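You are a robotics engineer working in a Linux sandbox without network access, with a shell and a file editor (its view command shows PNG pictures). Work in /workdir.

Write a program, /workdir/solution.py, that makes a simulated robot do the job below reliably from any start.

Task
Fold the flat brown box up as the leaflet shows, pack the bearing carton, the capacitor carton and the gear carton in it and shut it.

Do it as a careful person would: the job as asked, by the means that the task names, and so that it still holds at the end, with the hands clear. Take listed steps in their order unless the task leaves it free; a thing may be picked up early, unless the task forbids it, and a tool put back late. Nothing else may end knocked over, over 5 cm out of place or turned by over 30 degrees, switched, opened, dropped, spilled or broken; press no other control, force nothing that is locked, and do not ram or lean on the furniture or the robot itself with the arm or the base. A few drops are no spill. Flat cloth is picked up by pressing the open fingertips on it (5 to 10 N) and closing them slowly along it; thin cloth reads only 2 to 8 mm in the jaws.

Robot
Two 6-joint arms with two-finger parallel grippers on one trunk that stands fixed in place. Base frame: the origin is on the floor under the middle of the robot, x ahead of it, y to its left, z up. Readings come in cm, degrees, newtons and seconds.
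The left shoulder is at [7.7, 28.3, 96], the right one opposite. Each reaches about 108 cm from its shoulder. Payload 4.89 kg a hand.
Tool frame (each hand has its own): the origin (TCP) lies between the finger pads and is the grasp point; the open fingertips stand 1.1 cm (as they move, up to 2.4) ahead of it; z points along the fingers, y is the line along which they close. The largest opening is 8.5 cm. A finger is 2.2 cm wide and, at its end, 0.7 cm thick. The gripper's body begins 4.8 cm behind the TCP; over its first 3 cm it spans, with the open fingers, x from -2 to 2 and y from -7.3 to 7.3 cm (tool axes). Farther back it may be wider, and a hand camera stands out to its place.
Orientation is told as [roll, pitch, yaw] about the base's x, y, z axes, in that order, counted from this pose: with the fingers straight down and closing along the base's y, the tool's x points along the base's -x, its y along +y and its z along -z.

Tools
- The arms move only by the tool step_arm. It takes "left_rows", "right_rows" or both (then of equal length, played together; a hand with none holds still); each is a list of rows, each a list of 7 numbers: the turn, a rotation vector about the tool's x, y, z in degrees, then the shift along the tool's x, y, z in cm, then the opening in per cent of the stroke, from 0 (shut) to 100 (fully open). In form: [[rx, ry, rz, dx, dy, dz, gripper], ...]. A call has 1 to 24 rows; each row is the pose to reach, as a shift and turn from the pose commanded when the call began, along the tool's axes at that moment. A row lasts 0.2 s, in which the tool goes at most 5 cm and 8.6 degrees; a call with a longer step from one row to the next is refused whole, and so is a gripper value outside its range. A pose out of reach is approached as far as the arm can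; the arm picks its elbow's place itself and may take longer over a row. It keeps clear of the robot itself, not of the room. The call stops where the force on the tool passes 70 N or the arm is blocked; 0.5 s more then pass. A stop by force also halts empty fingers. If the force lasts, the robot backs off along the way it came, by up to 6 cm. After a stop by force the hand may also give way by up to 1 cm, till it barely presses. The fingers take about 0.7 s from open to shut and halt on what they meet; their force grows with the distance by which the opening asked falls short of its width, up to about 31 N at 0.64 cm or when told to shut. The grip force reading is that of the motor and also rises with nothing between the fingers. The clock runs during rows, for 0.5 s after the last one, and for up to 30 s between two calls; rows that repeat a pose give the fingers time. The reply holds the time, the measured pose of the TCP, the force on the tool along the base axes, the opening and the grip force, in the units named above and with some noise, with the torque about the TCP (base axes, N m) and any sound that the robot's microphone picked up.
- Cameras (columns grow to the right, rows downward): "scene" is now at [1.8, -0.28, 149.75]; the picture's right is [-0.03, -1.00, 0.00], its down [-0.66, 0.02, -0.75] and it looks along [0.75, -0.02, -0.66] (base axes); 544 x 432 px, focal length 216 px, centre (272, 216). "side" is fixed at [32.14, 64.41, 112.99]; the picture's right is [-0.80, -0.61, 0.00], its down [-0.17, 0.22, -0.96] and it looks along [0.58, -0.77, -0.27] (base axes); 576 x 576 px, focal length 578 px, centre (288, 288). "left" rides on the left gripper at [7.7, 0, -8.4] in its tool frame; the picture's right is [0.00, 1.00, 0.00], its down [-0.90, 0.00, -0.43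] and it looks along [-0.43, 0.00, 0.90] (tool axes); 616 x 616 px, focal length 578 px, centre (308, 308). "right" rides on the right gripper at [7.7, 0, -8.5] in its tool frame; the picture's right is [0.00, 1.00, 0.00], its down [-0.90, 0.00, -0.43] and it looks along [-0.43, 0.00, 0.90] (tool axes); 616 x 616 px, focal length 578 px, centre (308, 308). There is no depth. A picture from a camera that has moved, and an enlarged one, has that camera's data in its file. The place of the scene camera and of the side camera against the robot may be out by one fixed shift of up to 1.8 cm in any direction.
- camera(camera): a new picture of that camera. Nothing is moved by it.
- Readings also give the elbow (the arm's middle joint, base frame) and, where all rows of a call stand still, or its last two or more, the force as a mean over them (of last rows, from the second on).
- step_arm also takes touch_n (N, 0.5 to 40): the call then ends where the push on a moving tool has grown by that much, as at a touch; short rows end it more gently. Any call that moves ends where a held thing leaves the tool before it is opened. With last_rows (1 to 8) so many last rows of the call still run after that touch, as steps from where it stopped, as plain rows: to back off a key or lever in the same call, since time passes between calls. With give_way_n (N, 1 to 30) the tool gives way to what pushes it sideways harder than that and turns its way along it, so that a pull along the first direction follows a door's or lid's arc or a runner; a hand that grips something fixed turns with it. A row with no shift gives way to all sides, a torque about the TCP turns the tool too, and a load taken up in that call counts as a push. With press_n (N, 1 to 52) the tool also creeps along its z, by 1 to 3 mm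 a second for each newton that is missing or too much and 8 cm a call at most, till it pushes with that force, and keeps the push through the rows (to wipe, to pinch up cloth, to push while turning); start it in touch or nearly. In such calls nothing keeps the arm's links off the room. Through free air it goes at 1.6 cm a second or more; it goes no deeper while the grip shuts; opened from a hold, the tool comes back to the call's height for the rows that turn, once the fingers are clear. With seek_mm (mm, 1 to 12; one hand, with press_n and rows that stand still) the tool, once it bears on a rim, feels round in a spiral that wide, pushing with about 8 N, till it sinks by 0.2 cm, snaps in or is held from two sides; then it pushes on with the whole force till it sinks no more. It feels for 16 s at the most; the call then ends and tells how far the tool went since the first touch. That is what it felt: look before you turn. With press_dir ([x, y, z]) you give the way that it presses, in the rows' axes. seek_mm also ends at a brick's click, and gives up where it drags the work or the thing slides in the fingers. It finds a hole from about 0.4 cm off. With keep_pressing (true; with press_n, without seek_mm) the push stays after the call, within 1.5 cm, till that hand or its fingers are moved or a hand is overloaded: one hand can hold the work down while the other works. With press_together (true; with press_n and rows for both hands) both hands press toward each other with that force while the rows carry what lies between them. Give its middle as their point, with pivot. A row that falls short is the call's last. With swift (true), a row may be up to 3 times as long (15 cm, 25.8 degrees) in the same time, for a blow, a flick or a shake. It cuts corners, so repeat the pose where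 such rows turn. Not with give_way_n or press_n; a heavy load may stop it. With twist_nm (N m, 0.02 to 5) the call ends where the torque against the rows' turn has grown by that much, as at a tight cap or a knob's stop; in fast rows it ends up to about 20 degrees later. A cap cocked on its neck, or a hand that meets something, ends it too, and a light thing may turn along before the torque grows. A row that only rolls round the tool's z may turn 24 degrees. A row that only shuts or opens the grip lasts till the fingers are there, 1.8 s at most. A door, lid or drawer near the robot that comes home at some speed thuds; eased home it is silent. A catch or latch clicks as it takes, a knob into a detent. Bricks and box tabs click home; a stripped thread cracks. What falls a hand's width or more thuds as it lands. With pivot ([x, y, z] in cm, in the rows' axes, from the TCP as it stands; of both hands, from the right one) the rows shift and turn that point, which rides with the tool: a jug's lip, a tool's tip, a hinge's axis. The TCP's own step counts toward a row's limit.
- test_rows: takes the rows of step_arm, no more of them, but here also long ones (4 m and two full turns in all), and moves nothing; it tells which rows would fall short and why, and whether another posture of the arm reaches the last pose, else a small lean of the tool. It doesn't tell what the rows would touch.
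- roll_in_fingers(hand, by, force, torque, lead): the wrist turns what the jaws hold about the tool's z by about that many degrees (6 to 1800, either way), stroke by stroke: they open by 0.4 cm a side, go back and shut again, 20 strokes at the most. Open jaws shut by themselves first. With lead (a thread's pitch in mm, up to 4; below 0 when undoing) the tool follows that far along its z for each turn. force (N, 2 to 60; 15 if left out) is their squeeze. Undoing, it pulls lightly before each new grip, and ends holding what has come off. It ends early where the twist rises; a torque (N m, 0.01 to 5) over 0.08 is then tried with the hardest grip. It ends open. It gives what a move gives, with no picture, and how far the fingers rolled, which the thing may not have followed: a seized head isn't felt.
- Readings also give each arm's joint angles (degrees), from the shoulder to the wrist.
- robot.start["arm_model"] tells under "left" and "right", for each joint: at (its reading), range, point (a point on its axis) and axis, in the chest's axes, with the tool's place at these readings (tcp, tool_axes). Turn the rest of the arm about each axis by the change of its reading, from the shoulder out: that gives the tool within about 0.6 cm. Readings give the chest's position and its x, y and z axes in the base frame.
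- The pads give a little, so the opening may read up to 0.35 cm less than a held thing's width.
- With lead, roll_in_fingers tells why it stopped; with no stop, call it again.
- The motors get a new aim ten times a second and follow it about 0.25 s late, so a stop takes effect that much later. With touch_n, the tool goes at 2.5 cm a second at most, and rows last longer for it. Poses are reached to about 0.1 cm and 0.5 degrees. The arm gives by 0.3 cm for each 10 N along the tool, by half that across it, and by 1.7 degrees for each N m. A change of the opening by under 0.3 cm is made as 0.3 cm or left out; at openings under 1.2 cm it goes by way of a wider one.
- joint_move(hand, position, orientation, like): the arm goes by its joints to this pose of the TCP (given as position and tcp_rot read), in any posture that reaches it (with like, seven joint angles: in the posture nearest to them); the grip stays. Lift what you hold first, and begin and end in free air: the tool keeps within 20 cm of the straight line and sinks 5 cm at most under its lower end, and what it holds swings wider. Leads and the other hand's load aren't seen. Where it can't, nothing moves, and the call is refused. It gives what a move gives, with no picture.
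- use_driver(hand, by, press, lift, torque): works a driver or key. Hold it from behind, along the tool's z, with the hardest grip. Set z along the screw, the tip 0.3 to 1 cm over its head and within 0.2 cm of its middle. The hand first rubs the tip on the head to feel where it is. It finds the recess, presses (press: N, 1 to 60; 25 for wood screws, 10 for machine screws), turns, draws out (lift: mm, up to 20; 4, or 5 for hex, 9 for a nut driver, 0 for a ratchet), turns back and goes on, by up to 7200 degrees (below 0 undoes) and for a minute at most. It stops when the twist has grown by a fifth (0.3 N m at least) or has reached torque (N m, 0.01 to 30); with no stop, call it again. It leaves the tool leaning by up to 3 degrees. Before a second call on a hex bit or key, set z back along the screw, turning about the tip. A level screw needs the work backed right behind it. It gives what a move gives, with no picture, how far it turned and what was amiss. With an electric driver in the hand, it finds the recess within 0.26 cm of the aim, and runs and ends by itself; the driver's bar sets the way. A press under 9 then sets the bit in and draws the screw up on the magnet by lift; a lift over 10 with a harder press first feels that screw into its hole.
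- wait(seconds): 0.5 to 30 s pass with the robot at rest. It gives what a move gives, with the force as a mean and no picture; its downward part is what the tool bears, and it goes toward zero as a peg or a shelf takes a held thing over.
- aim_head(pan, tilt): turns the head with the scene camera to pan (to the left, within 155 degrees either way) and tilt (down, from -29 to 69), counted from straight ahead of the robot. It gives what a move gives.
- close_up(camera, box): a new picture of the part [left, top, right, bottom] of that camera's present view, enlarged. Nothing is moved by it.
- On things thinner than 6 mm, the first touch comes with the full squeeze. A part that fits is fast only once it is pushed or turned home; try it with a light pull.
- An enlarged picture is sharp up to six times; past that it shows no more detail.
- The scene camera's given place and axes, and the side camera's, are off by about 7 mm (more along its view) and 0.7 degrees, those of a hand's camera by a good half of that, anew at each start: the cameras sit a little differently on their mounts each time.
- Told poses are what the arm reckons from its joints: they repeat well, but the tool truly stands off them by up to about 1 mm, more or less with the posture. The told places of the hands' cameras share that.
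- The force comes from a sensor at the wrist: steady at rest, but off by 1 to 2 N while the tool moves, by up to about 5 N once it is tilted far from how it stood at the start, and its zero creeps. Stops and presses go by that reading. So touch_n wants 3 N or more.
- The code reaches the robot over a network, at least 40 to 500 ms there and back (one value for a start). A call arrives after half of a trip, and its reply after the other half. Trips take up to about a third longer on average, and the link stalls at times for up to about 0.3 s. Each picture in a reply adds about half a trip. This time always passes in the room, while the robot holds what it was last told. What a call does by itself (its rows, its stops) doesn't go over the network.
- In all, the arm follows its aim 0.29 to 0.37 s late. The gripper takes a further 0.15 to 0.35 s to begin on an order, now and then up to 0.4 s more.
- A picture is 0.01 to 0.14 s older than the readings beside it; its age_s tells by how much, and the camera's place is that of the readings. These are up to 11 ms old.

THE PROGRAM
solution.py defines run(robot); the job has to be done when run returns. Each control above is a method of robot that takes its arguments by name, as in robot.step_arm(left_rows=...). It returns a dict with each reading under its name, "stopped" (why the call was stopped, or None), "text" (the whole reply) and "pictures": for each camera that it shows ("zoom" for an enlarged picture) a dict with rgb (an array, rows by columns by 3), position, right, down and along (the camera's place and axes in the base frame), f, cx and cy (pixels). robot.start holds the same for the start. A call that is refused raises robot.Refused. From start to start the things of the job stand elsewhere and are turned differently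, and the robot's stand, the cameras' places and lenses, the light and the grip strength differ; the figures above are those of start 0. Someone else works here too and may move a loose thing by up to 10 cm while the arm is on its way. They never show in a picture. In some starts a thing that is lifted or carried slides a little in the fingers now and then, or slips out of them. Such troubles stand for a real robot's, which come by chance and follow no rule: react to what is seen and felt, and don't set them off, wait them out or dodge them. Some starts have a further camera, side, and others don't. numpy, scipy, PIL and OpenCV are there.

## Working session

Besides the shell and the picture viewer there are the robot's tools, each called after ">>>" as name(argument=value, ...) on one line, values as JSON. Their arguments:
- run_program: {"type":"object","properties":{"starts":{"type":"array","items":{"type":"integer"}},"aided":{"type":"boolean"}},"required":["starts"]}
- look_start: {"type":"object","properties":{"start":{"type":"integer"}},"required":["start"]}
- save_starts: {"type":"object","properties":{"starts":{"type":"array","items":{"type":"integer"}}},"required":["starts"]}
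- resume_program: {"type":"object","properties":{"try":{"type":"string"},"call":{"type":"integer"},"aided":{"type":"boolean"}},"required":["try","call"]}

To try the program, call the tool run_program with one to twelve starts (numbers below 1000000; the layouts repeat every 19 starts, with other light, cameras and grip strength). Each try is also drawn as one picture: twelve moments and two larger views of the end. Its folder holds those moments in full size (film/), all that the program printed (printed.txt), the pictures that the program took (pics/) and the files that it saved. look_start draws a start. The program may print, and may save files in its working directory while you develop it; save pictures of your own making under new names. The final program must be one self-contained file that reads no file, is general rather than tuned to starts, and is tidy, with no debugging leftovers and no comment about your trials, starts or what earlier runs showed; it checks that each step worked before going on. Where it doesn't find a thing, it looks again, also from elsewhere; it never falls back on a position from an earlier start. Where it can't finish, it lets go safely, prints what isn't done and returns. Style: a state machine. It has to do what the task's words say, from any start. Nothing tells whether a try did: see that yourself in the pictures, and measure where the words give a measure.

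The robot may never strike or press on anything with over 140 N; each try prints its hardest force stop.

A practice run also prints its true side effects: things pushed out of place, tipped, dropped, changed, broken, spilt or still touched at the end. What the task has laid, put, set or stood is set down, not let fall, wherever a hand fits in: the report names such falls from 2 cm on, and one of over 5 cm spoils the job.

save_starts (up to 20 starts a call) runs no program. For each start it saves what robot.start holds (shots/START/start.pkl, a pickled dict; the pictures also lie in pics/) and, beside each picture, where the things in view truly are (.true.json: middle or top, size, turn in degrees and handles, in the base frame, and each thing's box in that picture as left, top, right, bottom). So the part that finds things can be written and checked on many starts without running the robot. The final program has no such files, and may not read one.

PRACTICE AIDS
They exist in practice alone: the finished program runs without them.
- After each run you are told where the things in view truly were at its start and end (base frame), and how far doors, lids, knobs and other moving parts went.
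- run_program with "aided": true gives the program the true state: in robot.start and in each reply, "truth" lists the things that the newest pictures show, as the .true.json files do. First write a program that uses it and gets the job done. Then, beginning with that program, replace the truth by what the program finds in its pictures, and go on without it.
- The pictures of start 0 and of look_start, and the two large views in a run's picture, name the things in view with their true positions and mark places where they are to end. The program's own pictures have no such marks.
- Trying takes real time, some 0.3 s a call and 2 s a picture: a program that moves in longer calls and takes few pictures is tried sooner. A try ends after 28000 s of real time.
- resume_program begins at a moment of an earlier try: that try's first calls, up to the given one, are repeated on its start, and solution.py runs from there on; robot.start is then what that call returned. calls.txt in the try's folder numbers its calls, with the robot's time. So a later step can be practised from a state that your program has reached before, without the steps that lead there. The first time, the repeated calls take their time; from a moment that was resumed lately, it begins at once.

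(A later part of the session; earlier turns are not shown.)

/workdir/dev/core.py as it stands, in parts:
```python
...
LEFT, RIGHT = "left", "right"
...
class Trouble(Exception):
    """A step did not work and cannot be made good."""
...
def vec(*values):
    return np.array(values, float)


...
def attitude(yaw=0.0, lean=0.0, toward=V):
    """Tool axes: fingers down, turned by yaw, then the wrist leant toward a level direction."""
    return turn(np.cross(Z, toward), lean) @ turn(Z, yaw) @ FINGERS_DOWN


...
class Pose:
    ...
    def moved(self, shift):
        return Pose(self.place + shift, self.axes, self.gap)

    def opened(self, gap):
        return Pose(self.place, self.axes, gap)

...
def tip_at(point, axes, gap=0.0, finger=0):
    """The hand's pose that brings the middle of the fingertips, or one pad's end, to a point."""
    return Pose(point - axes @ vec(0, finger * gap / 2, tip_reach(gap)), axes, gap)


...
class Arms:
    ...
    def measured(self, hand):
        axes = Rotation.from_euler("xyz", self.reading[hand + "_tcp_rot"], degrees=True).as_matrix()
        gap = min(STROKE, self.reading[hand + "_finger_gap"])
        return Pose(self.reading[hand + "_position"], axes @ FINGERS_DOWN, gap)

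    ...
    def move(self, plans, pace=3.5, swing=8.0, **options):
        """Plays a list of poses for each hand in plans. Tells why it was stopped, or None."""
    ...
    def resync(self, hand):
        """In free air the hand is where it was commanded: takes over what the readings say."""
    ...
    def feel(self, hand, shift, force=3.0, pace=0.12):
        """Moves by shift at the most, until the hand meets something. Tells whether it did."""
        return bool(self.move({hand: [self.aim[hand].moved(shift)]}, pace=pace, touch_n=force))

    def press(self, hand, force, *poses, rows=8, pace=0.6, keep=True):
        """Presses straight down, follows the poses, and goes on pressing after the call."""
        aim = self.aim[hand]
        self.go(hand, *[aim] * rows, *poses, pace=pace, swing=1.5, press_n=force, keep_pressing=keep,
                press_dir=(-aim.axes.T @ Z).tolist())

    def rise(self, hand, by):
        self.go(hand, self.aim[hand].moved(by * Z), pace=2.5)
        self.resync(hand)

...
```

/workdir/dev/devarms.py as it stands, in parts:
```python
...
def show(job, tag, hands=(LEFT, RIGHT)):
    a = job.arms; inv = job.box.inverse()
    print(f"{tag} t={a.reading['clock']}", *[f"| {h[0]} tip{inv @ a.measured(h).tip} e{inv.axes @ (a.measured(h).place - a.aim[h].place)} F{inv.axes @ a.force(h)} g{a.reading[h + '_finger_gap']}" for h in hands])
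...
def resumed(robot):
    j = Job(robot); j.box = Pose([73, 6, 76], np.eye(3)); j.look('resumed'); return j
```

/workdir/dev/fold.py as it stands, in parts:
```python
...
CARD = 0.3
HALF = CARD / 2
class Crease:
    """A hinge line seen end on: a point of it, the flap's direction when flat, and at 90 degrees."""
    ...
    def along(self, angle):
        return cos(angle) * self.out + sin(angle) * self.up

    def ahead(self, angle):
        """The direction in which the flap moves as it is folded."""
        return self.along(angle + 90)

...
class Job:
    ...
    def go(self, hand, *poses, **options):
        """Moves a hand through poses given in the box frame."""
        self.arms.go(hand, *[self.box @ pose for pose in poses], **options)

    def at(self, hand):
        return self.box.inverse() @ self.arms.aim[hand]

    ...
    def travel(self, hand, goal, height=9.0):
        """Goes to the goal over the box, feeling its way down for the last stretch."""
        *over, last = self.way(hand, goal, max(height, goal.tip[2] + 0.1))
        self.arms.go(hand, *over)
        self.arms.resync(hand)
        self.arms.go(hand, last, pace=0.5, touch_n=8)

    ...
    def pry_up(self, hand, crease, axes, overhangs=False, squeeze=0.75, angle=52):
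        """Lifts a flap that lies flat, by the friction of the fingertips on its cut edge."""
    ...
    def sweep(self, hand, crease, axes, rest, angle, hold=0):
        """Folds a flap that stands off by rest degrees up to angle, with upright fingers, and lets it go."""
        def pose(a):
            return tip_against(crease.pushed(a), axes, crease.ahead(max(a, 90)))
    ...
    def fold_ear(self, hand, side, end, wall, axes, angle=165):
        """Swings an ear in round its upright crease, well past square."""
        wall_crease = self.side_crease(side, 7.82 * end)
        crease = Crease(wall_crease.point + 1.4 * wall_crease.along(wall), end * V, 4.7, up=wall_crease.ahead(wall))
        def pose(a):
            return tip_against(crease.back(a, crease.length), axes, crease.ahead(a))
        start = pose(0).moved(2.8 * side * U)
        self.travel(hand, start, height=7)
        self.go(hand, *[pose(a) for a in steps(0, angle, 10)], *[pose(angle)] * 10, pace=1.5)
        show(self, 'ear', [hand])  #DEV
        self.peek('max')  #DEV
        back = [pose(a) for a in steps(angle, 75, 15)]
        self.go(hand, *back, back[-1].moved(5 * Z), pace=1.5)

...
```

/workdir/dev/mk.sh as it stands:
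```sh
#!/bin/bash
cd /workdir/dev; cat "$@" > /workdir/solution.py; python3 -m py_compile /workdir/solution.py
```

```bash
cd /workdir/dev; tail -1 ../runs/026_start0/calls.txt
python3 - <<'EOF'
s=open('fold.py').read()
s+='''
    def on_front_wall(self, lean=35):
        """The left hand's pose with the end of its fingers on the front wall's outer top corner."""
        axes = attitude(-90, lean, V)
        return tip_at(vec(0, 8.3, 5.1) - 0.35 * axes[:, 0], axes)

    def hold(self, hand, pose, force):
        self.travel(hand, pose.moved(0.8 * Z))
        if not self.arms.feel(hand, -1.6 * Z, force=4, pace=0.2):
            raise Trouble("there is no card under the holding hand")
        self.arms.press(hand, force)

    def wing_crease(self, side, v=-23.0):
        return Crease(vec(8.2 * side, v, HALF), side * U, 4.05)

    def flap_crease(self):
        return Crease(vec(0, -28.26, HALF), -V, 4.05)
'''
s=s.replace("        crease = Crease(wall_crease.point + 1.4 * wall_crease.along(wall), end * V, 4.7, up=wall_crease.ahead(wall))","        crease = Crease(wall_crease.point + 1.4 * wall_crease.along(wall), end * V, 4.7 if end > 0 else 4.3, up=wall_crease.ahead(wall))")
open('fold.py','w').write(s)
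EOF
cat > d1.py <<'EOF'
def run(robot):
    j = resumed(robot); a = j.arms
    print([k for k in robot.start if k not in ('pictures', 'text', 'truth')], robot.start.get('heard'))
    a.move({LEFT: [a.measured(LEFT).opened(3.0)]}); a.move({LEFT: [a.aim[LEFT]]}); a.resync(LEFT)
    show(j, 'open'); j.peek()
    j.go(LEFT, j.at(LEFT).moved(5 * Z), tip_at(vec(-3, 18, 12), attitude(-45, 20)))
    a.rise(RIGHT, 4); j.peek()
    j.go(RIGHT, tip_at(vec(3, -12, 12), attitude(0, 20, -V))); j.look()
    j.hold(LEFT, j.on_front_wall(), 22); show(j, 'held'); j.look()
    j.fold_ear(RIGHT, 1, -1, 88, attitude(0, 10, -V)); j.peek('ear')
    j.fold_ear(RIGHT, -1, -1, 88, attitude(0, 10, -V)); j.peek('ear')
    j.go(RIGHT, tip_at(vec(0, -32, 12), attitude()))
    j.hold(LEFT, tip_at(vec(0, -15.5, CARD + 0.45), attitude(-90, 25, V)), 28); show(j, 'held'); j.look()
    j.pry_up(RIGHT, j.flap_crease(), attitude(), angle=55); j.look('pried')
    j.sweep(RIGHT, j.flap_crease(), attitude(), 14, 110); j.look('flap')
    for side in (-1, 1):
        j.pry_up(RIGHT, j.wing_crease(side, -19.4), attitude(), overhangs=side < 0, angle=55); j.look('pried')
        j.sweep(RIGHT, j.wing_crease(side), attitude(), 14, 165, hold=3); j.look('wing')
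EOF
./mk.sh core.py fold.py devarms.py d1.py
```

```text
111 259.7 s close_up
```

```bash
cd /workdir/dev && cat core.py
```

```text
"""Folds the flat mailer box, packs three cartons in it and shuts it.

Box frame: the origin is on the bench under the middle of the box's floor, u runs across the
blank (away from the robot), v along it (from the lid to the front wall), z up. Lengths in cm.
"""
import numpy as np
import cv2
from scipy.optimize import least_squares
from scipy.spatial.transform import Rotation

LEFT, RIGHT = "left", "right"
STROKE = 8.5
U, V, Z = np.eye(3)


class Trouble(Exception):
    """A step did not work and cannot be made good."""


# ---------------------------------------------------------------- geometry

def vec(*values):
    return np.array(values, float)


def unit(a):
    return a / np.linalg.norm(a)


def turn(axis, degrees):
    return Rotation.from_rotvec(np.radians(degrees) * unit(axis)).as_matrix()


def sin(degrees):
    return np.sin(np.radians(degrees))


def cos(degrees):
    return np.cos(np.radians(degrees))


def steps(first, last, size):
    return np.linspace(first, last, int(np.ceil(abs(last - first) / size)) + 1)


FINGERS_DOWN = np.diag([-1.0, 1.0, -1.0])


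def attitude(yaw=0.0, lean=0.0, toward=V):
    """Tool axes: fingers down, turned by yaw, then the wrist leant toward a level direction."""
    return turn(np.cross(Z, toward), lean) @ turn(Z, yaw) @ FINGERS_DOWN


def tip_reach(gap):
    """How far the fingertips stand ahead of the TCP at this opening."""
    return float(np.interp(gap, [0, 2.5, 4, 5.1, 6.5, 7.5, 8.5], [2.33, 2.32, 2.18, 1.99, 1.68, 1.38, 1.02]))


class Pose:
    """A place and axes, and for a hand the opening of its fingers."""

    def __init__(self, place, axes, gap=0.0):
        self.place, self.axes, self.gap = np.array(place, float), axes, gap

    def __matmul__(self, other):
        if isinstance(other, Pose):
            return Pose(self @ other.place, self.axes @ other.axes, other.gap)
        return np.asarray(other) @ self.axes.T + self.place

    def inverse(self):
        return Pose(-self.axes.T @ self.place, self.axes.T)

    def moved(self, shift):
        return Pose(self.place + shift, self.axes, self.gap)

    def opened(self, gap):
        return Pose(self.place, self.axes, gap)

    def toward(self, goal, count):
        """So many poses in even steps from this one to goal."""
        spin = Rotation.from_matrix(self.axes.T @ goal.axes).as_rotvec()
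        return [Pose(self.place + share * (goal.place - self.place),
                     self.axes @ Rotation.from_rotvec(share * spin).as_matrix(), goal.gap)
                for share in np.arange(1, count + 1) / count]

    def angle_to(self, other):
        return np.degrees(Rotation.from_matrix(self.axes.T @ other.axes).magnitude())

    @property
    def tip(self):
        return self @ vec(0, 0, tip_reach(self.gap))


def tip_at(point, axes, gap=0.0, finger=0):
    """The hand's pose that brings the middle of the fingertips, or one pad's end, to a point."""
    return Pose(point - axes @ vec(0, finger * gap / 2, tip_reach(gap)), axes, gap)


def tip_against(point, axes, push):
    """The pose in which the shut fingers' leading corner, seen along push, is at a point."""
    along = axes.T @ push
    corner = np.clip(along[:2] / 0.15, -1, 1) * vec(1.05, 0.6)
    return tip_at(point - axes[:, :2] @ corner, axes)


# ---------------------------------------------------------------- arms

class Arms:
    """Moves the hands through poses in the base frame and keeps track of what was commanded."""

    def __init__(self, robot):
        self.robot = robot
        self.reading = robot.start
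        self.aim = {hand: self.measured(hand) for hand in (LEFT, RIGHT)}

    def measured(self, hand):
        axes = Rotation.from_euler("xyz", self.reading[hand + "_tcp_rot"], degrees=True).as_matrix()
        gap = min(STROKE, self.reading[hand + "_finger_gap"])
        return Pose(self.reading[hand + "_position"], axes @ FINGERS_DOWN, gap)

    def force(self, hand):
        return np.array(self.reading.get(hand + "_mean force", self.reading[hand + "_wrist_force"]))

    def _path(self, hand, poses, pace, swing):
        path, last = [], self.aim[hand]
        for pose in poses:
            rows = max(np.linalg.norm(pose.place - last.place) / pace, last.angle_to(pose) / swing, 0.01)
            path += last.toward(pose, int(np.ceil(rows)))
            last = pose
        return path

    def _rows(self, hand, path):
        back = self.aim[hand].inverse()
        rows = []
        for pose in path:
            step = back @ pose
            spin = Rotation.from_matrix(step.axes).as_rotvec(degrees=True)
            rows.append([*spin.tolist(), *step.place.tolist(), float(np.clip(100 * pose.gap / STROKE, 0, 100))])
        return rows

    def move(self, plans, pace=3.5, swing=8.0, **options):
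        """Plays a list of poses for each hand in plans. Tells why it was stopped, or None."""
        paths = {hand: self._path(hand, poses, pace, swing) for hand, poses in plans.items()}
        count = max(map(len, paths.values()))
        for path in paths.values():
            path += [path[-1]] * (count - len(path))
        size = int(np.ceil(count / np.ceil(count / 24)))
        for first in range(0, count, size):
            parts = {hand: path[first:first + size] for hand, path in paths.items()}
            rows = {hand + "_rows": self._rows(hand, part) for hand, part in parts.items()}
            self.reading = self.robot.step_arm(**rows, **options)
            stopped = self.reading["stopped"]
            self.note(plans, options)  #DEV
            for hand, part in parts.items():
                self.aim[hand] = self._stopped_at(hand, part) if stopped else part[-1]
            if stopped:
                return stopped
        return None

    def _stopped_at(self, hand, path):
        """After a stop the commanded pose lies on the path, as far along as the tool got."""
        here = self.measured(hand)
        best, least = here, 0.5
        for start, end in zip([self.aim[hand]] + path, path):
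            line = end.place - start.place
            share = np.clip((here.place - start.place) @ line / max(line @ line, 1e-9), 0, 1)
            place = start.place + share * line
            if np.linalg.norm(place - here.place) < least:
                spin = Rotation.from_matrix(start.axes.T @ end.axes).as_rotvec()
                best = Pose(place, start.axes @ Rotation.from_rotvec(spin * share).as_matrix(), end.gap)
                least = np.linalg.norm(place - here.place)
        return best

    def go(self, hand, *poses, **options):
        stopped = self.move({hand: list(poses)}, **options)
        if stopped:
            raise Trouble(f"the {hand} arm was stopped: {stopped}")

    def go_both(self, plans, **options):
        stopped = self.move(plans, **options)
        if stopped:
            raise Trouble(f"the arms were stopped: {stopped}")
        if "press_n" not in options:
            for hand in plans:
                self.resync(hand)

    def resync(self, hand):
        """In free air the hand is where it was commanded: takes over what the readings say."""
        here, aim = self.measured(hand), self.aim[hand]
        if np.linalg.norm(here.place - aim.place) > 0.15:
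            aim = Pose(here.place, aim.axes, aim.gap)
        if here.angle_to(aim) > 0.7:
            aim = Pose(aim.place, here.axes, aim.gap)
        self.aim[hand] = aim

    def feel(self, hand, shift, force=3.0, pace=0.12):
        """Moves by shift at the most, until the hand meets something. Tells whether it did."""
        return bool(self.move({hand: [self.aim[hand].moved(shift)]}, pace=pace, touch_n=force))

    def press(self, hand, force, *poses, rows=8, pace=0.6, keep=True):
        """Presses straight down, follows the poses, and goes on pressing after the call."""
        aim = self.aim[hand]
        self.go(hand, *[aim] * rows, *poses, pace=pace, swing=1.5, press_n=force, keep_pressing=keep,
                press_dir=(-aim.axes.T @ Z).tolist())

    def rise(self, hand, by):
        self.go(hand, self.aim[hand].moved(by * Z), pace=2.5)
        self.resync(hand)

    def wait(self, seconds):
        self.reading = self.robot.wait(seconds=seconds)
```

```bash
cd /workdir/dev && cat fold.py && cat devarms.py && cat d1.py
```

```text
# ---------------------------------------------------------------- folding

CARD = 0.3
HALF = CARD / 2


class Crease:
    """A hinge line seen end on: a point of it, the flap's direction when flat, and at 90 degrees."""

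    def __init__(self, point, out, length, up=Z):
        self.point, self.out, self.length, self.up = point, out, length, up

    def along(self, angle):
        return cos(angle) * self.out + sin(angle) * self.up

    def ahead(self, angle):
        """The direction in which the flap moves as it is folded."""
        return self.along(angle + 90)

    def pushed(self, angle, depth=1.4):
        """Where an upright finger's leading corner has to be to hold the flap at this angle."""
        if angle > 90:
            return self.back(angle, self.length - depth)
        point = self.back(angle, self.length) - depth * Z - 0.55 * cos(angle) ** 2 * self.out
        return vec(point[0], point[1], max(point[2], 0.3))

    def back(self, angle, radius):
        """A point on the flap's outer face."""
        return self.point + radius * self.along(angle) - HALF * self.ahead(angle)


def sprung_back(angle):
    """The angle that a crease keeps after it was folded this far."""
    return max(0.0, 0.58 * (angle - 11))


class Job:
    def __init__(self, robot):
        self.robot = robot
        self.arms = Arms(robot)
        self.box = None

    def go(self, hand, *poses, **options):
        """Moves a hand through poses given in the box frame."""
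        self.arms.go(hand, *[self.box @ pose for pose in poses], **options)

    def at(self, hand):
        return self.box.inverse() @ self.arms.aim[hand]

    def way(self, hand, goal, height):
        """Up, across with the fingertips at this height, and down to the goal, in the base frame."""
        here = self.at(hand)
        over = goal.moved(max(0.0, height - goal.tip[2]) * Z)
        way = [over, goal] if over.place[2] > goal.place[2] else [goal]
        if here.tip[2] < height - 0.5:
            way.insert(0, here.moved((height - here.tip[2]) * Z))
        return [self.box @ pose for pose in way]

    def travel(self, hand, goal, height=9.0):
        """Goes to the goal over the box, feeling its way down for the last stretch."""
        *over, last = self.way(hand, goal, max(height, goal.tip[2] + 0.1))
        self.arms.go(hand, *over)
        self.arms.resync(hand)
        self.arms.go(hand, last, pace=0.5, touch_n=8)

    def hold_down(self, hand, point, axes, force=26):
        self.travel(hand, tip_at(point + 1.0 * Z, axes))
        if not self.arms.feel(hand, -1.6 * Z, force=4, pace=0.2):
            raise Trouble("there is no card under the holding hand")
        self.arms.press(hand, force)

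    def pry_up(self, hand, crease, axes, overhangs=False, squeeze=0.75, angle=52):
        """Lifts a flap that lies flat, by the friction of the fingertips on its cut edge."""
        edge = crease.back(0, crease.length)
        self.travel(hand, tip_against(edge + 0.7 * crease.out + 0.7 * Z, axes, -crease.out))
        if overhangs:
            self.go(hand, self.at(hand).moved(-1.5 * Z))
        else:
            if not self.arms.feel(hand, -1.2 * Z):
                raise Trouble("no bench")
            show(self, 'table', [hand])  #DEV
            self.go(hand, self.at(hand).moved(0.04 * Z))
        if not self.arms.feel(hand, self.box.axes @ (-1.4 * crease.out)):
            raise Trouble("no edge")
        show(self, 'edge', [hand])  #DEV
        start = self.at(hand)
        arm = crease.length - squeeze
        arc = [start.moved(arm * crease.along(a) - crease.length * crease.out) for a in angle * vec(0, 0, 0.15, 0.35, 0.55, 0.78, 1, 1)]
        self.go(hand, *arc, arc[-1].moved(0.4 * crease.along(angle)), arc[-1].moved((squeeze + 1.5) * crease.along(angle)), pace=4.5)

    def sweep(self, hand, crease, axes, rest, angle, hold=0):
        """Folds a flap that stands off by rest degrees up to angle, with upright fingers, and lets it go."""
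        def pose(a):
            return tip_against(crease.pushed(a), axes, crease.ahead(max(a, 90)))
        start = pose(rest).moved(1.3 * crease.out)
        self.travel(hand, start, height=crease.length * sin(rest + 20) + 1.5)
        self.go(hand, *[pose(a) for a in steps(rest, angle, 9)], pace=1.0)
        if hold:
            self.arms.wait(hold)
        show(self, 'swept', [hand])  #DEV
        self.peek('max')  #DEV
        away = pose(90).moved((crease.length * cos(sprung_back(angle) - 8) + 0.5) * crease.out)
        self.go(hand, *[pose(a) for a in steps(angle, 90, 14)], away, away.moved(4 * Z), pace=1.5)

    def slide_blank(self, goal):
        """Takes the blank lightly between the fingertips at its two ends and slides it to goal."""
        inward = {LEFT: -V, RIGHT: V}
        ends = {LEFT: vec(0, 18.2, 0.8), RIGHT: vec(0, -32.3, 0.8)}
        self.arms.go_both({hand: self.way(hand, tip_against(ends[hand] - 1.8 * inward[hand], attitude(), inward[hand]), 6)
                           for hand in ends})
        for hand in ends:
            if self.arms.feel(hand, -1.0 * Z, pace=0.15):
                show(self, 'table', [hand])  #DEV
                self.go(hand, self.at(hand).moved(0.05 * Z))
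        self.arms.go_both({hand: [self.box @ self.at(hand).moved(1.4 * inward[hand])] for hand in ends}, pace=0.7)
        if not self.arms.move({hand: [self.box @ self.at(hand).moved(1.0 * inward[hand])] for hand in ends}, pace=0.06, touch_n=3):
            raise Trouble("the blank is not between the hands")
        show(self, 'squeezed')  #DEV
        grips = {hand: self.at(hand) for hand in ends}
        way = self.box.toward(goal, 12)
        self.arms.go_both({hand: [pose @ grips[hand] for pose in way] for hand in ends})
        self.box = goal
        show(self, 'carried')  #DEV
        free = {hand: grips[hand].moved(-0.8 * inward[hand]) for hand in ends}
        self.arms.go_both({hand: [goal @ free[hand], goal @ free[hand].moved(6 * Z)] for hand in ends}, pace=2.0)

    def side_crease(self, side, v=1.0):
        return Crease(vec(8.65 * side, v, HALF), side * U, 4.8)

    def fold_side(self, side):
        crease = self.side_crease(side)
        self.pry_up(LEFT, crease, attitude(), overhangs=side < 0)
        self.look('pried')
        self.sweep(LEFT, crease, attitude(), 24, 135, dwell=10)
        self.look('side')

    def fold_ear(self, hand, side, end, wall, axes, angle=165):
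        """Swings an ear in round its upright crease, well past square."""
        wall_crease = self.side_crease(side, 7.82 * end)
        crease = Crease(wall_crease.point + 1.4 * wall_crease.along(wall), end * V, 4.7 if end > 0 else 4.3, up=wall_crease.ahead(wall))
        def pose(a):
            return tip_against(crease.back(a, crease.length), axes, crease.ahead(a))
        start = pose(0).moved(2.8 * side * U)
        self.travel(hand, start, height=7)
        self.go(hand, *[pose(a) for a in steps(0, angle, 10)], *[pose(angle)] * 10, pace=1.5)
        show(self, 'ear', [hand])  #DEV
        self.peek('max')  #DEV
        back = [pose(a) for a in steps(angle, 75, 15)]
        self.go(hand, *back, back[-1].moved(5 * Z), pace=1.5)

    def raise_front_wall(self):
        inner = Crease(vec(0, 13.3, HALF), V, 4.9)
        self.pry_up(LEFT, inner, attitude(), squeeze=0.65, angle=65)
        self.peek('pried')

    def right_side(self, hand, side, axes):
        """Nudges a side whose ear is folded back to upright."""
        crease = self.side_crease(side)
        clear, home = (tip_against(crease.back(a, 3.4), axes, -crease.out) for a in (58, 97))
        self.travel(hand, clear, height=6.5)
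        self.go(hand, home, *[home] * 5, clear, clear.moved(4 * Z), pace=0.6)

    @staticmethod
    def inner_crease(wall, roll):
        """The inner wall's crease when the front wall stands at wall and is rolled over by roll degrees."""
        outer = Crease(vec(0, 8.15, HALF), V, 4.8)
        return Crease(outer.point + 4.8 * outer.along(wall) + 0.69 * outer.along(wall + max(roll / 4, roll - 90)), V, 4.56)

    def sweep_front_wall(self):
        def lead(wall, roll):
            crease = self.inner_crease(wall, roll)
            return tip_against(crease.pushed(wall + roll), attitude(), crease.ahead(max(wall + roll, 90)))

        states = ((0, 16), (4, 45), (18, 72), (55, 75), (88, 80), (90, 105))
        way = [lead(*state) for a, b in zip(states, states[1:]) for state in np.linspace(a, b, 5)[1:]]
        self.travel(LEFT, lead(*states[0]).moved(1.3 * V), height=6)
        self.go(LEFT, lead(*states[0]), *way, *way[-1:] * 5, pace=0.9)
        show(self, 'over', [LEFT]); self.peek('over')  #DEV
        self.go(LEFT, *way[::-1][:13], way[-13].moved(3 * V + 5 * Z), pace=1.5)
        self.peek('rest')  #DEV

    def roll_front_wall(self):
        aside = -5 * U

        def jaws(roll):
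            inner = self.inner_crease(90, roll).back(90 + roll, np.interp(roll, [65, 130, 180], [2.5, 3.3, 2.6]))
            outer = vec(0, np.interp(roll, [130, 180], [7.95, 8.2]), min(3.6, inner[2]))
            span = inner - outer
            lean = np.degrees(np.arctan2(span[2], -span[1]))
            return tip_at(outer + aside, attitude(0, lean, V), np.linalg.norm(span), finger=1)

        def wide(v, z):
            return tip_at(vec(0, v, z) + aside, attitude(0, 55, V), STROKE, finger=1)

        self.travel(LEFT, wide(16.6, 4.6), height=9)
        self.go(LEFT, wide(12.5, 1.7), wide(10.3, 1.9), wide(7.95, 3.6), pace=0.9)
        show(self, 'up', [LEFT]); self.peek('up')  #DEV
        way = [jaws(roll) for roll in steps(57, 180, 7)]
        self.go(LEFT, *way, way[-1].opened(0), way[-1].opened(0), pace=0.5)
        show(self, 'shut', [LEFT]); self.peek('shut')  #DEV

    def lock_tabs(self):
        axes = attitude(90, 42, -V)
        self.travel(RIGHT, tip_at(vec(5.5, 0, 8), axes), height=8)
        wall = (self.box.inverse() @ self.arms.measured(LEFT)).place[1]
        self.go(RIGHT, tip_at(vec(5.5, wall - 0.4, 6.3) - 1.1 * axes[:, 0], axes), pace=0.5, touch_n=8)
        show(self, 'over'); self.peek()  #DEV
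        print(self.arms.feel(RIGHT, -1.8 * Z, force=4, pace=0.2)); show(self, 'touch'); self.peek()  #DEV
        for f in (15, 28, 40):  #DEV
            self.arms.press(RIGHT, f); show(self, 'pressed'); self.peek()  #DEV

    def on_front_wall(self, lean=35):
        """The left hand's pose with the end of its fingers on the front wall's outer top corner."""
        axes = attitude(-90, lean, V)
        return tip_at(vec(0, 8.3, 5.1) - 0.35 * axes[:, 0], axes)

    def hold(self, hand, pose, force):
        self.travel(hand, pose.moved(0.8 * Z))
        if not self.arms.feel(hand, -1.6 * Z, force=4, pace=0.2):
            raise Trouble("there is no card under the holding hand")
        self.arms.press(hand, force)

    def wing_crease(self, side, v=-23.0):
        return Crease(vec(8.2 * side, v, HALF), side * U, 4.05)

    def flap_crease(self):
        return Crease(vec(0, -28.26, HALF), -V, 4.05)
np.set_printoptions(precision=2, suppress=True, linewidth=200)
def _note(self, plans, options):
    r = self.reading
    extra = [l for l in r['text'].split('\n') if not l.startswith(('clock', 'left_', 'right_', 'chest', 'head', 'left joints', 'right joints'))]
    if r['stopped'] and 'as was asked' in r['stopped']:
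        extra = [l for l in extra if 'as was asked' not in l]
    if extra: print('   NOTE', r['clock'], [l[:260] for l in extra])
Arms.note = _note
def show(job, tag, hands=(LEFT, RIGHT)):
    a = job.arms; inv = job.box.inverse()
    print(f"{tag} t={a.reading['clock']}", *[f"| {h[0]} tip{inv @ a.measured(h).tip} e{inv.axes @ (a.measured(h).place - a.aim[h].place)} F{inv.axes @ a.force(h)} g{a.reading[h + '_finger_gap']}" for h in hands])
CAMS = {}
SHORT = {'right side': 'nS', 'left side': 'fS', 'right front ear': 'nFE', 'left front ear': 'fFE', 'right back ear': 'nBE', 'left back ear': 'fBE', 'front wall': 'FW', 'wall top': 'WT', 'inner wall': 'IW', 'back wall': 'BW', 'lid': 'LID', 'lid flap': 'FLAP', 'right lid wing': 'nW', 'left lid wing': 'fW'}
def truth(r):
    return {t['name'].replace('flat brown box ', ''): t for t in r.get('truth', [])}
def snap(job, cam, where=(0, 0, 2), half=15, tag=''):
    robot = job.robot
    if cam in (LEFT, RIGHT):
        r = robot.camera(camera=cam)
    else:
        if cam not in CAMS:
            CAMS[cam] = (robot.start if cam in robot.start.get('pictures', {}) else robot.camera(camera=cam))['pictures'][cam]
        c = CAMS[cam]
        d = job.box @ vec(*where) - c['position']; z = d @ c['along']
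        x = c['cx'] + c['f'] * (d @ c['right']) / z; y = c['cy'] + c['f'] * (d @ c['down']) / z; h = c['f'] * half / z
        H, W = c['rgb'].shape[:2]
        r = robot.close_up(camera=cam, box=[int(max(0, x - h)), int(max(0, y - h * H / W)), int(min(W, x + h)), int(min(H, y + h * H / W))])
    T = truth(r)
    o = ' '.join(f"{s}={T[n]['now']:.0f}" for n, s in SHORT.items() if n in T and abs(T[n]['now']) > 0.5)
    o += ' unseen:' + ','.join(s for n, s in SHORT.items() if n not in T)
    if 'flat brown box' in T:
        t = T['flat brown box']; o = f"box{job.box.inverse() @ vec(*t['centre'])} yaw {(t['yaw'] + 360) % 360 - 180} tilt {t['tilt']} " + o
    print('     >', tag, o)
    return T
PIV = {'right side': (-8.65, 0), 'left side': (8.65, 0), 'front wall': (0, 8.15), 'back wall': (0, -8.15), 'flat brown box': (0, 0)}
def true_box(T):
    t = T['flat brown box']; c = vec(*t['centre']); yaws = [np.radians(t['yaw'] - 180)]; w = [1 / .005]
    for n, p in PIV.items():
        if n in T and 'pivot' in T[n]:
            d = vec(*T[n]['pivot']) - c
            yaws.append(np.arctan2(d[1], d[0]) - np.arctan2(p[1], p[0])); w.append(8.4 / .04)
            a = T[n]['axis']; ref = {'right side': 90, 'left side': -90, 'front wall': 0, 'back wall': 180}[n]
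            yaws.append(np.arctan2(a[1], a[0]) - np.radians(ref)); w.append(1 / .003)
    w = np.array(w) ** 2
    yaw = np.degrees(np.angle((w * np.exp(1j * np.array(yaws))).sum()))
    return Pose([c[0], c[1], 76.0], turn(Z, yaw))
def _look(self, tag=''):
    T = snap(self, 'scene', half=26, tag=tag)
    if 'flat brown box' in T: self.box = true_box(T)
    self.T = T
def _peek(self, tag=''):
    snap(self, 'side', half=16, tag=tag)
Job.look = _look; Job.peek = _peek
def resumed(robot):
    j = Job(robot); j.box = Pose([73, 6, 76], np.eye(3)); j.look('resumed'); return j
def run(robot):
    j = resumed(robot); a = j.arms
    print([k for k in robot.start if k not in ('pictures', 'text', 'truth')], robot.start.get('heard'))
    a.move({LEFT: [a.measured(LEFT).opened(3.0)]}); a.move({LEFT: [a.aim[LEFT]]}); a.resync(LEFT)
    show(j, 'open'); j.peek()
    j.go(LEFT, j.at(LEFT).moved(5 * Z), tip_at(vec(-3, 18, 12), attitude(-45, 20)))
    a.rise(RIGHT, 4); j.peek()
    j.go(RIGHT, tip_at(vec(3, -12, 12), attitude(0, 20, -V))); j.look()
    j.hold(LEFT, j.on_front_wall(), 22); show(j, 'held'); j.look()
    j.fold_ear(RIGHT, 1, -1, 88, attitude(0, 10, -V)); j.peek('ear')
    j.fold_ear(RIGHT, -1, -1, 88, attitude(0, 10, -V)); j.peek('ear')
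    j.go(RIGHT, tip_at(vec(0, -32, 12), attitude()))
    j.hold(LEFT, tip_at(vec(0, -15.5, CARD + 0.45), attitude(-90, 25, V)), 28); show(j, 'held'); j.look()
    j.pry_up(RIGHT, j.flap_crease(), attitude(), angle=55); j.look('pried')
    j.sweep(RIGHT, j.flap_crease(), attitude(), 14, 110); j.look('flap')
    for side in (-1, 1):
        j.pry_up(RIGHT, j.wing_crease(side, -19.4), attitude(), overhangs=side < 0, angle=55); j.look('pried')
        j.sweep(RIGHT, j.wing_crease(side), attitude(), 14, 165, hold=3); j.look('wing')
```

>>> resume_program(try="026_start0", call=111, aided=true)

```text
start 0: the program ran to its end; ended at 406 s after 76 calls; force stops 0; side effects: spares box lid is still touched; picture: runs/027_start0/film.png
truly, at the start (base frame, cm): flat brown box middle [81.0, 0.3, 76.1], turned 161.0 degrees; bearing carton middle [100.8, 11.0, 77.2], turned -95.0 degrees; flat brown box inside top [81.0, 0.1, 76.3], turned 161.0 degrees; capacitor carton middle [99.9, 1.7, 77.3], turned -103.0 degrees; gear carton middle [97.9, -7.9, 77.1], turned -91.0 degrees; flat brown box right lid wing middle [64.7, -16.3, 76.1], turned to 0.0 degrees (shut 90.0, open 0.0); flat brown box right back ear middle [67.2, -6.1, 76.1], turned to 0.0 degrees (shut 90.0, open 0.0); flat brown box lid middle [74.3, -19.2, 76.1], turned to 0.0 degrees (shut 90.0, open 0.0); flat brown box lid flap middle [71.2, -28.3, 76.1], turned to 0.0 degrees (shut 90.0, open 0.0); flat brown box right front ear middle [74.0, 14.0, 76.1], turned to -0.0 degrees (shut 90.0, open 0.0); flat brown box back wall middle [77.6, -9.7, 76.1], turned to -0.0 degrees (shut 90.0, open 0.0); flat brown box right side middle [70.5, 3.9, 76.1], turned to 0.0 degrees (shut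 90.0, open 0.0); test block lid middle [97.3, 35.0, 79.0], turned to -0.0 degrees (shut 0.0, open 100.0); flat brown box inner wall middle [86.2, 15.4, 76.1], turned to 0.0 degrees (shut 90.0, open 0.0); flat brown box wall top middle [85.3, 12.9, 76.1], turned to -0.0 degrees (shut 90.0, open 0.0); quick-connect test block middle [98.0, 35.0, 78.1], turned -90.0 degrees
truly, at the end (base frame, cm): flat brown box middle [74.7, 6.6, 76.2], turned -171.0 degrees; bearing carton middle [100.8, 11.0, 77.2], turned -95.0 degrees; flat brown box inside top [74.8, 6.4, 76.3], turned -171.0 degrees; capacitor carton middle [99.9, 1.7, 77.3], turned -103.0 degrees; gear carton middle [97.9, -7.9, 77.1], turned -91.0 degrees; flat brown box back wall middle [76.5, -3.8, 76.1], turned to -0.2 degrees (shut 90.0, open 0.0); flat brown box lid middle [78.1, -13.7, 76.1], turned to 0.2 degrees (shut 90.0, open 0.0); flat brown box left lid wing middle [86.2, -12.7, 78.0], turned to 92.1 degrees (shut 90.0, open 0.0); flat brown box left back ear middle [81.9, 0.0, 78.6], turned to 92.7 degrees (shut 90.0, open 0.0); flat brown box right back ear middle [70.1, -2.0, 78.6], turned to 92.3 degrees (shut 90.0, open 0.0); flat brown box right lid wing middle [68.3, -15.7, 76.2], turned to 2.9 degrees (shut 90.0, open 0.0); flat brown box lid flap middle [79.6, -22.3, 77.8], turned to 56.4 degrees (shut 90.0, open 0.0); flat brown box left side middle [83.3, 8.0, 78.6], turned to 88.9 degrees (shut 90.0, open 0.0); flat brown box right side middle [66.2, 5.2, 78.6], turned to 88.9 degrees (shut 90.0, open 0.0); flat brown box inner wall middle [73.5, 14.0, 78.7], turned to 95.6 degrees (shut 90.0, open 0.0); flat brown box wall top middle [73.4, 14.3, 81.0], turned to 83.5 degrees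 (shut 90.0, open 0.0)
truly, parts that move: flat brown box right lid wing turns from 90 (shut) to 0 (open) degrees: 0 at the start, 0 to 2.9 on the way, 2.9 at the end; flat brown box right back ear turns from 90 (shut) to 0 (open) degrees: 0 at the start, -12.6 to 164.9 on the way, 92.3 at the end; flat brown box lid turns from 90 (shut) to 0 (open) degrees: 0 at the start, -0.9 to 0.2 on the way, 0.2 at the end; flat brown box lid flap turns from 90 (shut) to 0 (open) degrees: 0 at the start, 0 to 111.1 on the way, 56.4 at the end; flat brown box right front ear turns from 90 (shut) to 0 (open) degrees: -0 at the start, -0 to 92.7 on the way, 90.9 at the end; flat brown box back wall turns from 90 (shut) to 0 (open) degrees: -0 at the start, -1.9 to 0.4 on the way, -0.2 at the end; flat brown box right side turns from 90 (shut) to 0 (open) degrees: 0 at the start, 0 to 89 on the way, 88.9 at the end; test block lid turns from 0 (shut) to 100 (open) degrees: -0 at the start, -0 to -0 on the way, -0 at the end
[ 0.04 -0.02 -0.01] F[ 0.3  -1.   -0.65] g0.0
     > max box[-0.01 -0.1   0.2 ] yaw 7.0 tilt 0 nS=89 fS=89 nFE=91 fFE=91 nBE=165 fBE=93 FW=90 WT=84 IW=95 unseen:LID,FLAP,fW
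     > ear box[-0.01 -0.1   0.2 ] yaw 7.0 tilt 0 nS=89 fS=89 nFE=91 fFE=91 nBE=92 fBE=93 FW=90 WT=84 IW=95 unseen:LID,FLAP,fW
held t=325.1 | l tip[ -0.01 -15.49   0.66] e[-0.02  0.04 -0.07] F[-6.87  2.87 23.01] g0.0 | r tip[ -0.05 -31.95  12.09] e[-0.05  0.05  0.09] F[-0.08 -0.03 -0.32] g0.0
     >  box[-0.03 -0.2   0.2 ] yaw 7.0 tilt 0 nS=89 fS=89 nBE=92 fBE=93 WT=84 IW=95 unseen:nFE,fFE,FW
table t=332.8 | r tip[  0.06 -33.61   0.06] e[0.05 0.   0.  ] F[ 0.41 -0.76  1.1 ] g0.0
edge t=336.4 | r tip[  0.05 -32.81   0.08] e[ 0.05  0.   -0.02] F[ 1.06 -1.95 -0.3 ] g0.0
     > pried box[0.  0.  0.2] yaw 8.0 tilt 0 nS=89 fS=89 nBE=92 fBE=93 WT=84 IW=95 FLAP=21 unseen:nFE,fFE,FW
swept t=345.7 | r tip[  0.02 -28.17   2.61] e[ 0.02 -0.06 -0.08] F[-0.32 -3.89 -0.1 ] g0.0
     > max box[0.01 0.1  0.2 ] yaw 8.0 tilt 0 nS=89 fS=89 nBE=92 fBE=93 WT=84 IW=95 FLAP=111 unseen:nFE,fFE,FW
     > flap box[0.01 0.1  0.2 ] yaw 8.0 tilt 0 nS=89 fS=89 nBE=92 fBE=93 WT=84 IW=95 FLAP=57 unseen:nFE,fFE,FW
edge t=357.2 | r tip[-13.92 -19.35   0.04] e[0. 0. 0.] F[-0.59  0.08  3.  ] g0.0
     > pried box[ 0.1  -0.01  0.2 ] yaw 8.0 tilt 0 nS=89 fS=89 nBE=92 fBE=93 WT=84 IW=96 FLAP=57 nW=1 unseen:nFE,fFE,FW
swept t=371.7 | r tip[ -6.75 -23.05   0.94] e[-0.02 -0.05 -0.04] F[-0.16 -0.12  0.22] g0.0
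     > max box[-0.19  0.13  0.2 ] yaw 10.0 tilt 0 nS=89 fS=89 nBE=92 fBE=93 WT=84 IW=96 FLAP=57 nW=3 unseen:nFE,fFE,FW
     > wing box[-0.19  0.13  0.2 ] yaw 10.0 tilt 0 nS=89 fS=89 nBE=92 fBE=93 WT=84 IW=96 FLAP=57 nW=3 unseen:nFE,fFE,FW
   NOTE 377.6 ['right hand out of reach, approached as far as the arm can: row 9 (row 9: joint 3 at its end (1 is at the shoulder); short by 0.8 cm and 0.0 degrees)']
table t=384.2 | r tip[ 14.03 -19.36   0.05] e[0.02 0.04 0.  ] F[ 0.58 -0.72  2.  ] g0.0
edge t=387.8 | r tip[ 13.2  -19.39   0.08] e[-0.    0.01 -0.01] F[-0.3  -0.55  0.  ] g0.0
     > pried box[-0.23 -0.16  0.2 ] yaw 10.0 tilt 0 nS=89 fS=89 nBE=92 fBE=93 WT=84 IW=96 FLAP=56 nW=3 fW=21 unseen:nFE,fFE,FW
swept t=402.2 | r tip[  6.73 -23.05   1.23] e[-0.01 -0.05  0.25] F[-0.63 -0.94  4.81] g0.0
     > max box[0.  0.  0.2] yaw 9.0 tilt 0 nS=89 fS=89 nBE=92 fBE=93 WT=84 IW=96 FLAP=56 nW=3 fW=160 unseen:nFE,fFE,FW
     > wing box[0.  0.  0.2] yaw 9.0 tilt 0 nS=89 fS=89 nBE=92 fBE=93 WT=84 IW=96 FLAP=56 nW=3 fW=92 unseen:nFE,fFE,FW
```

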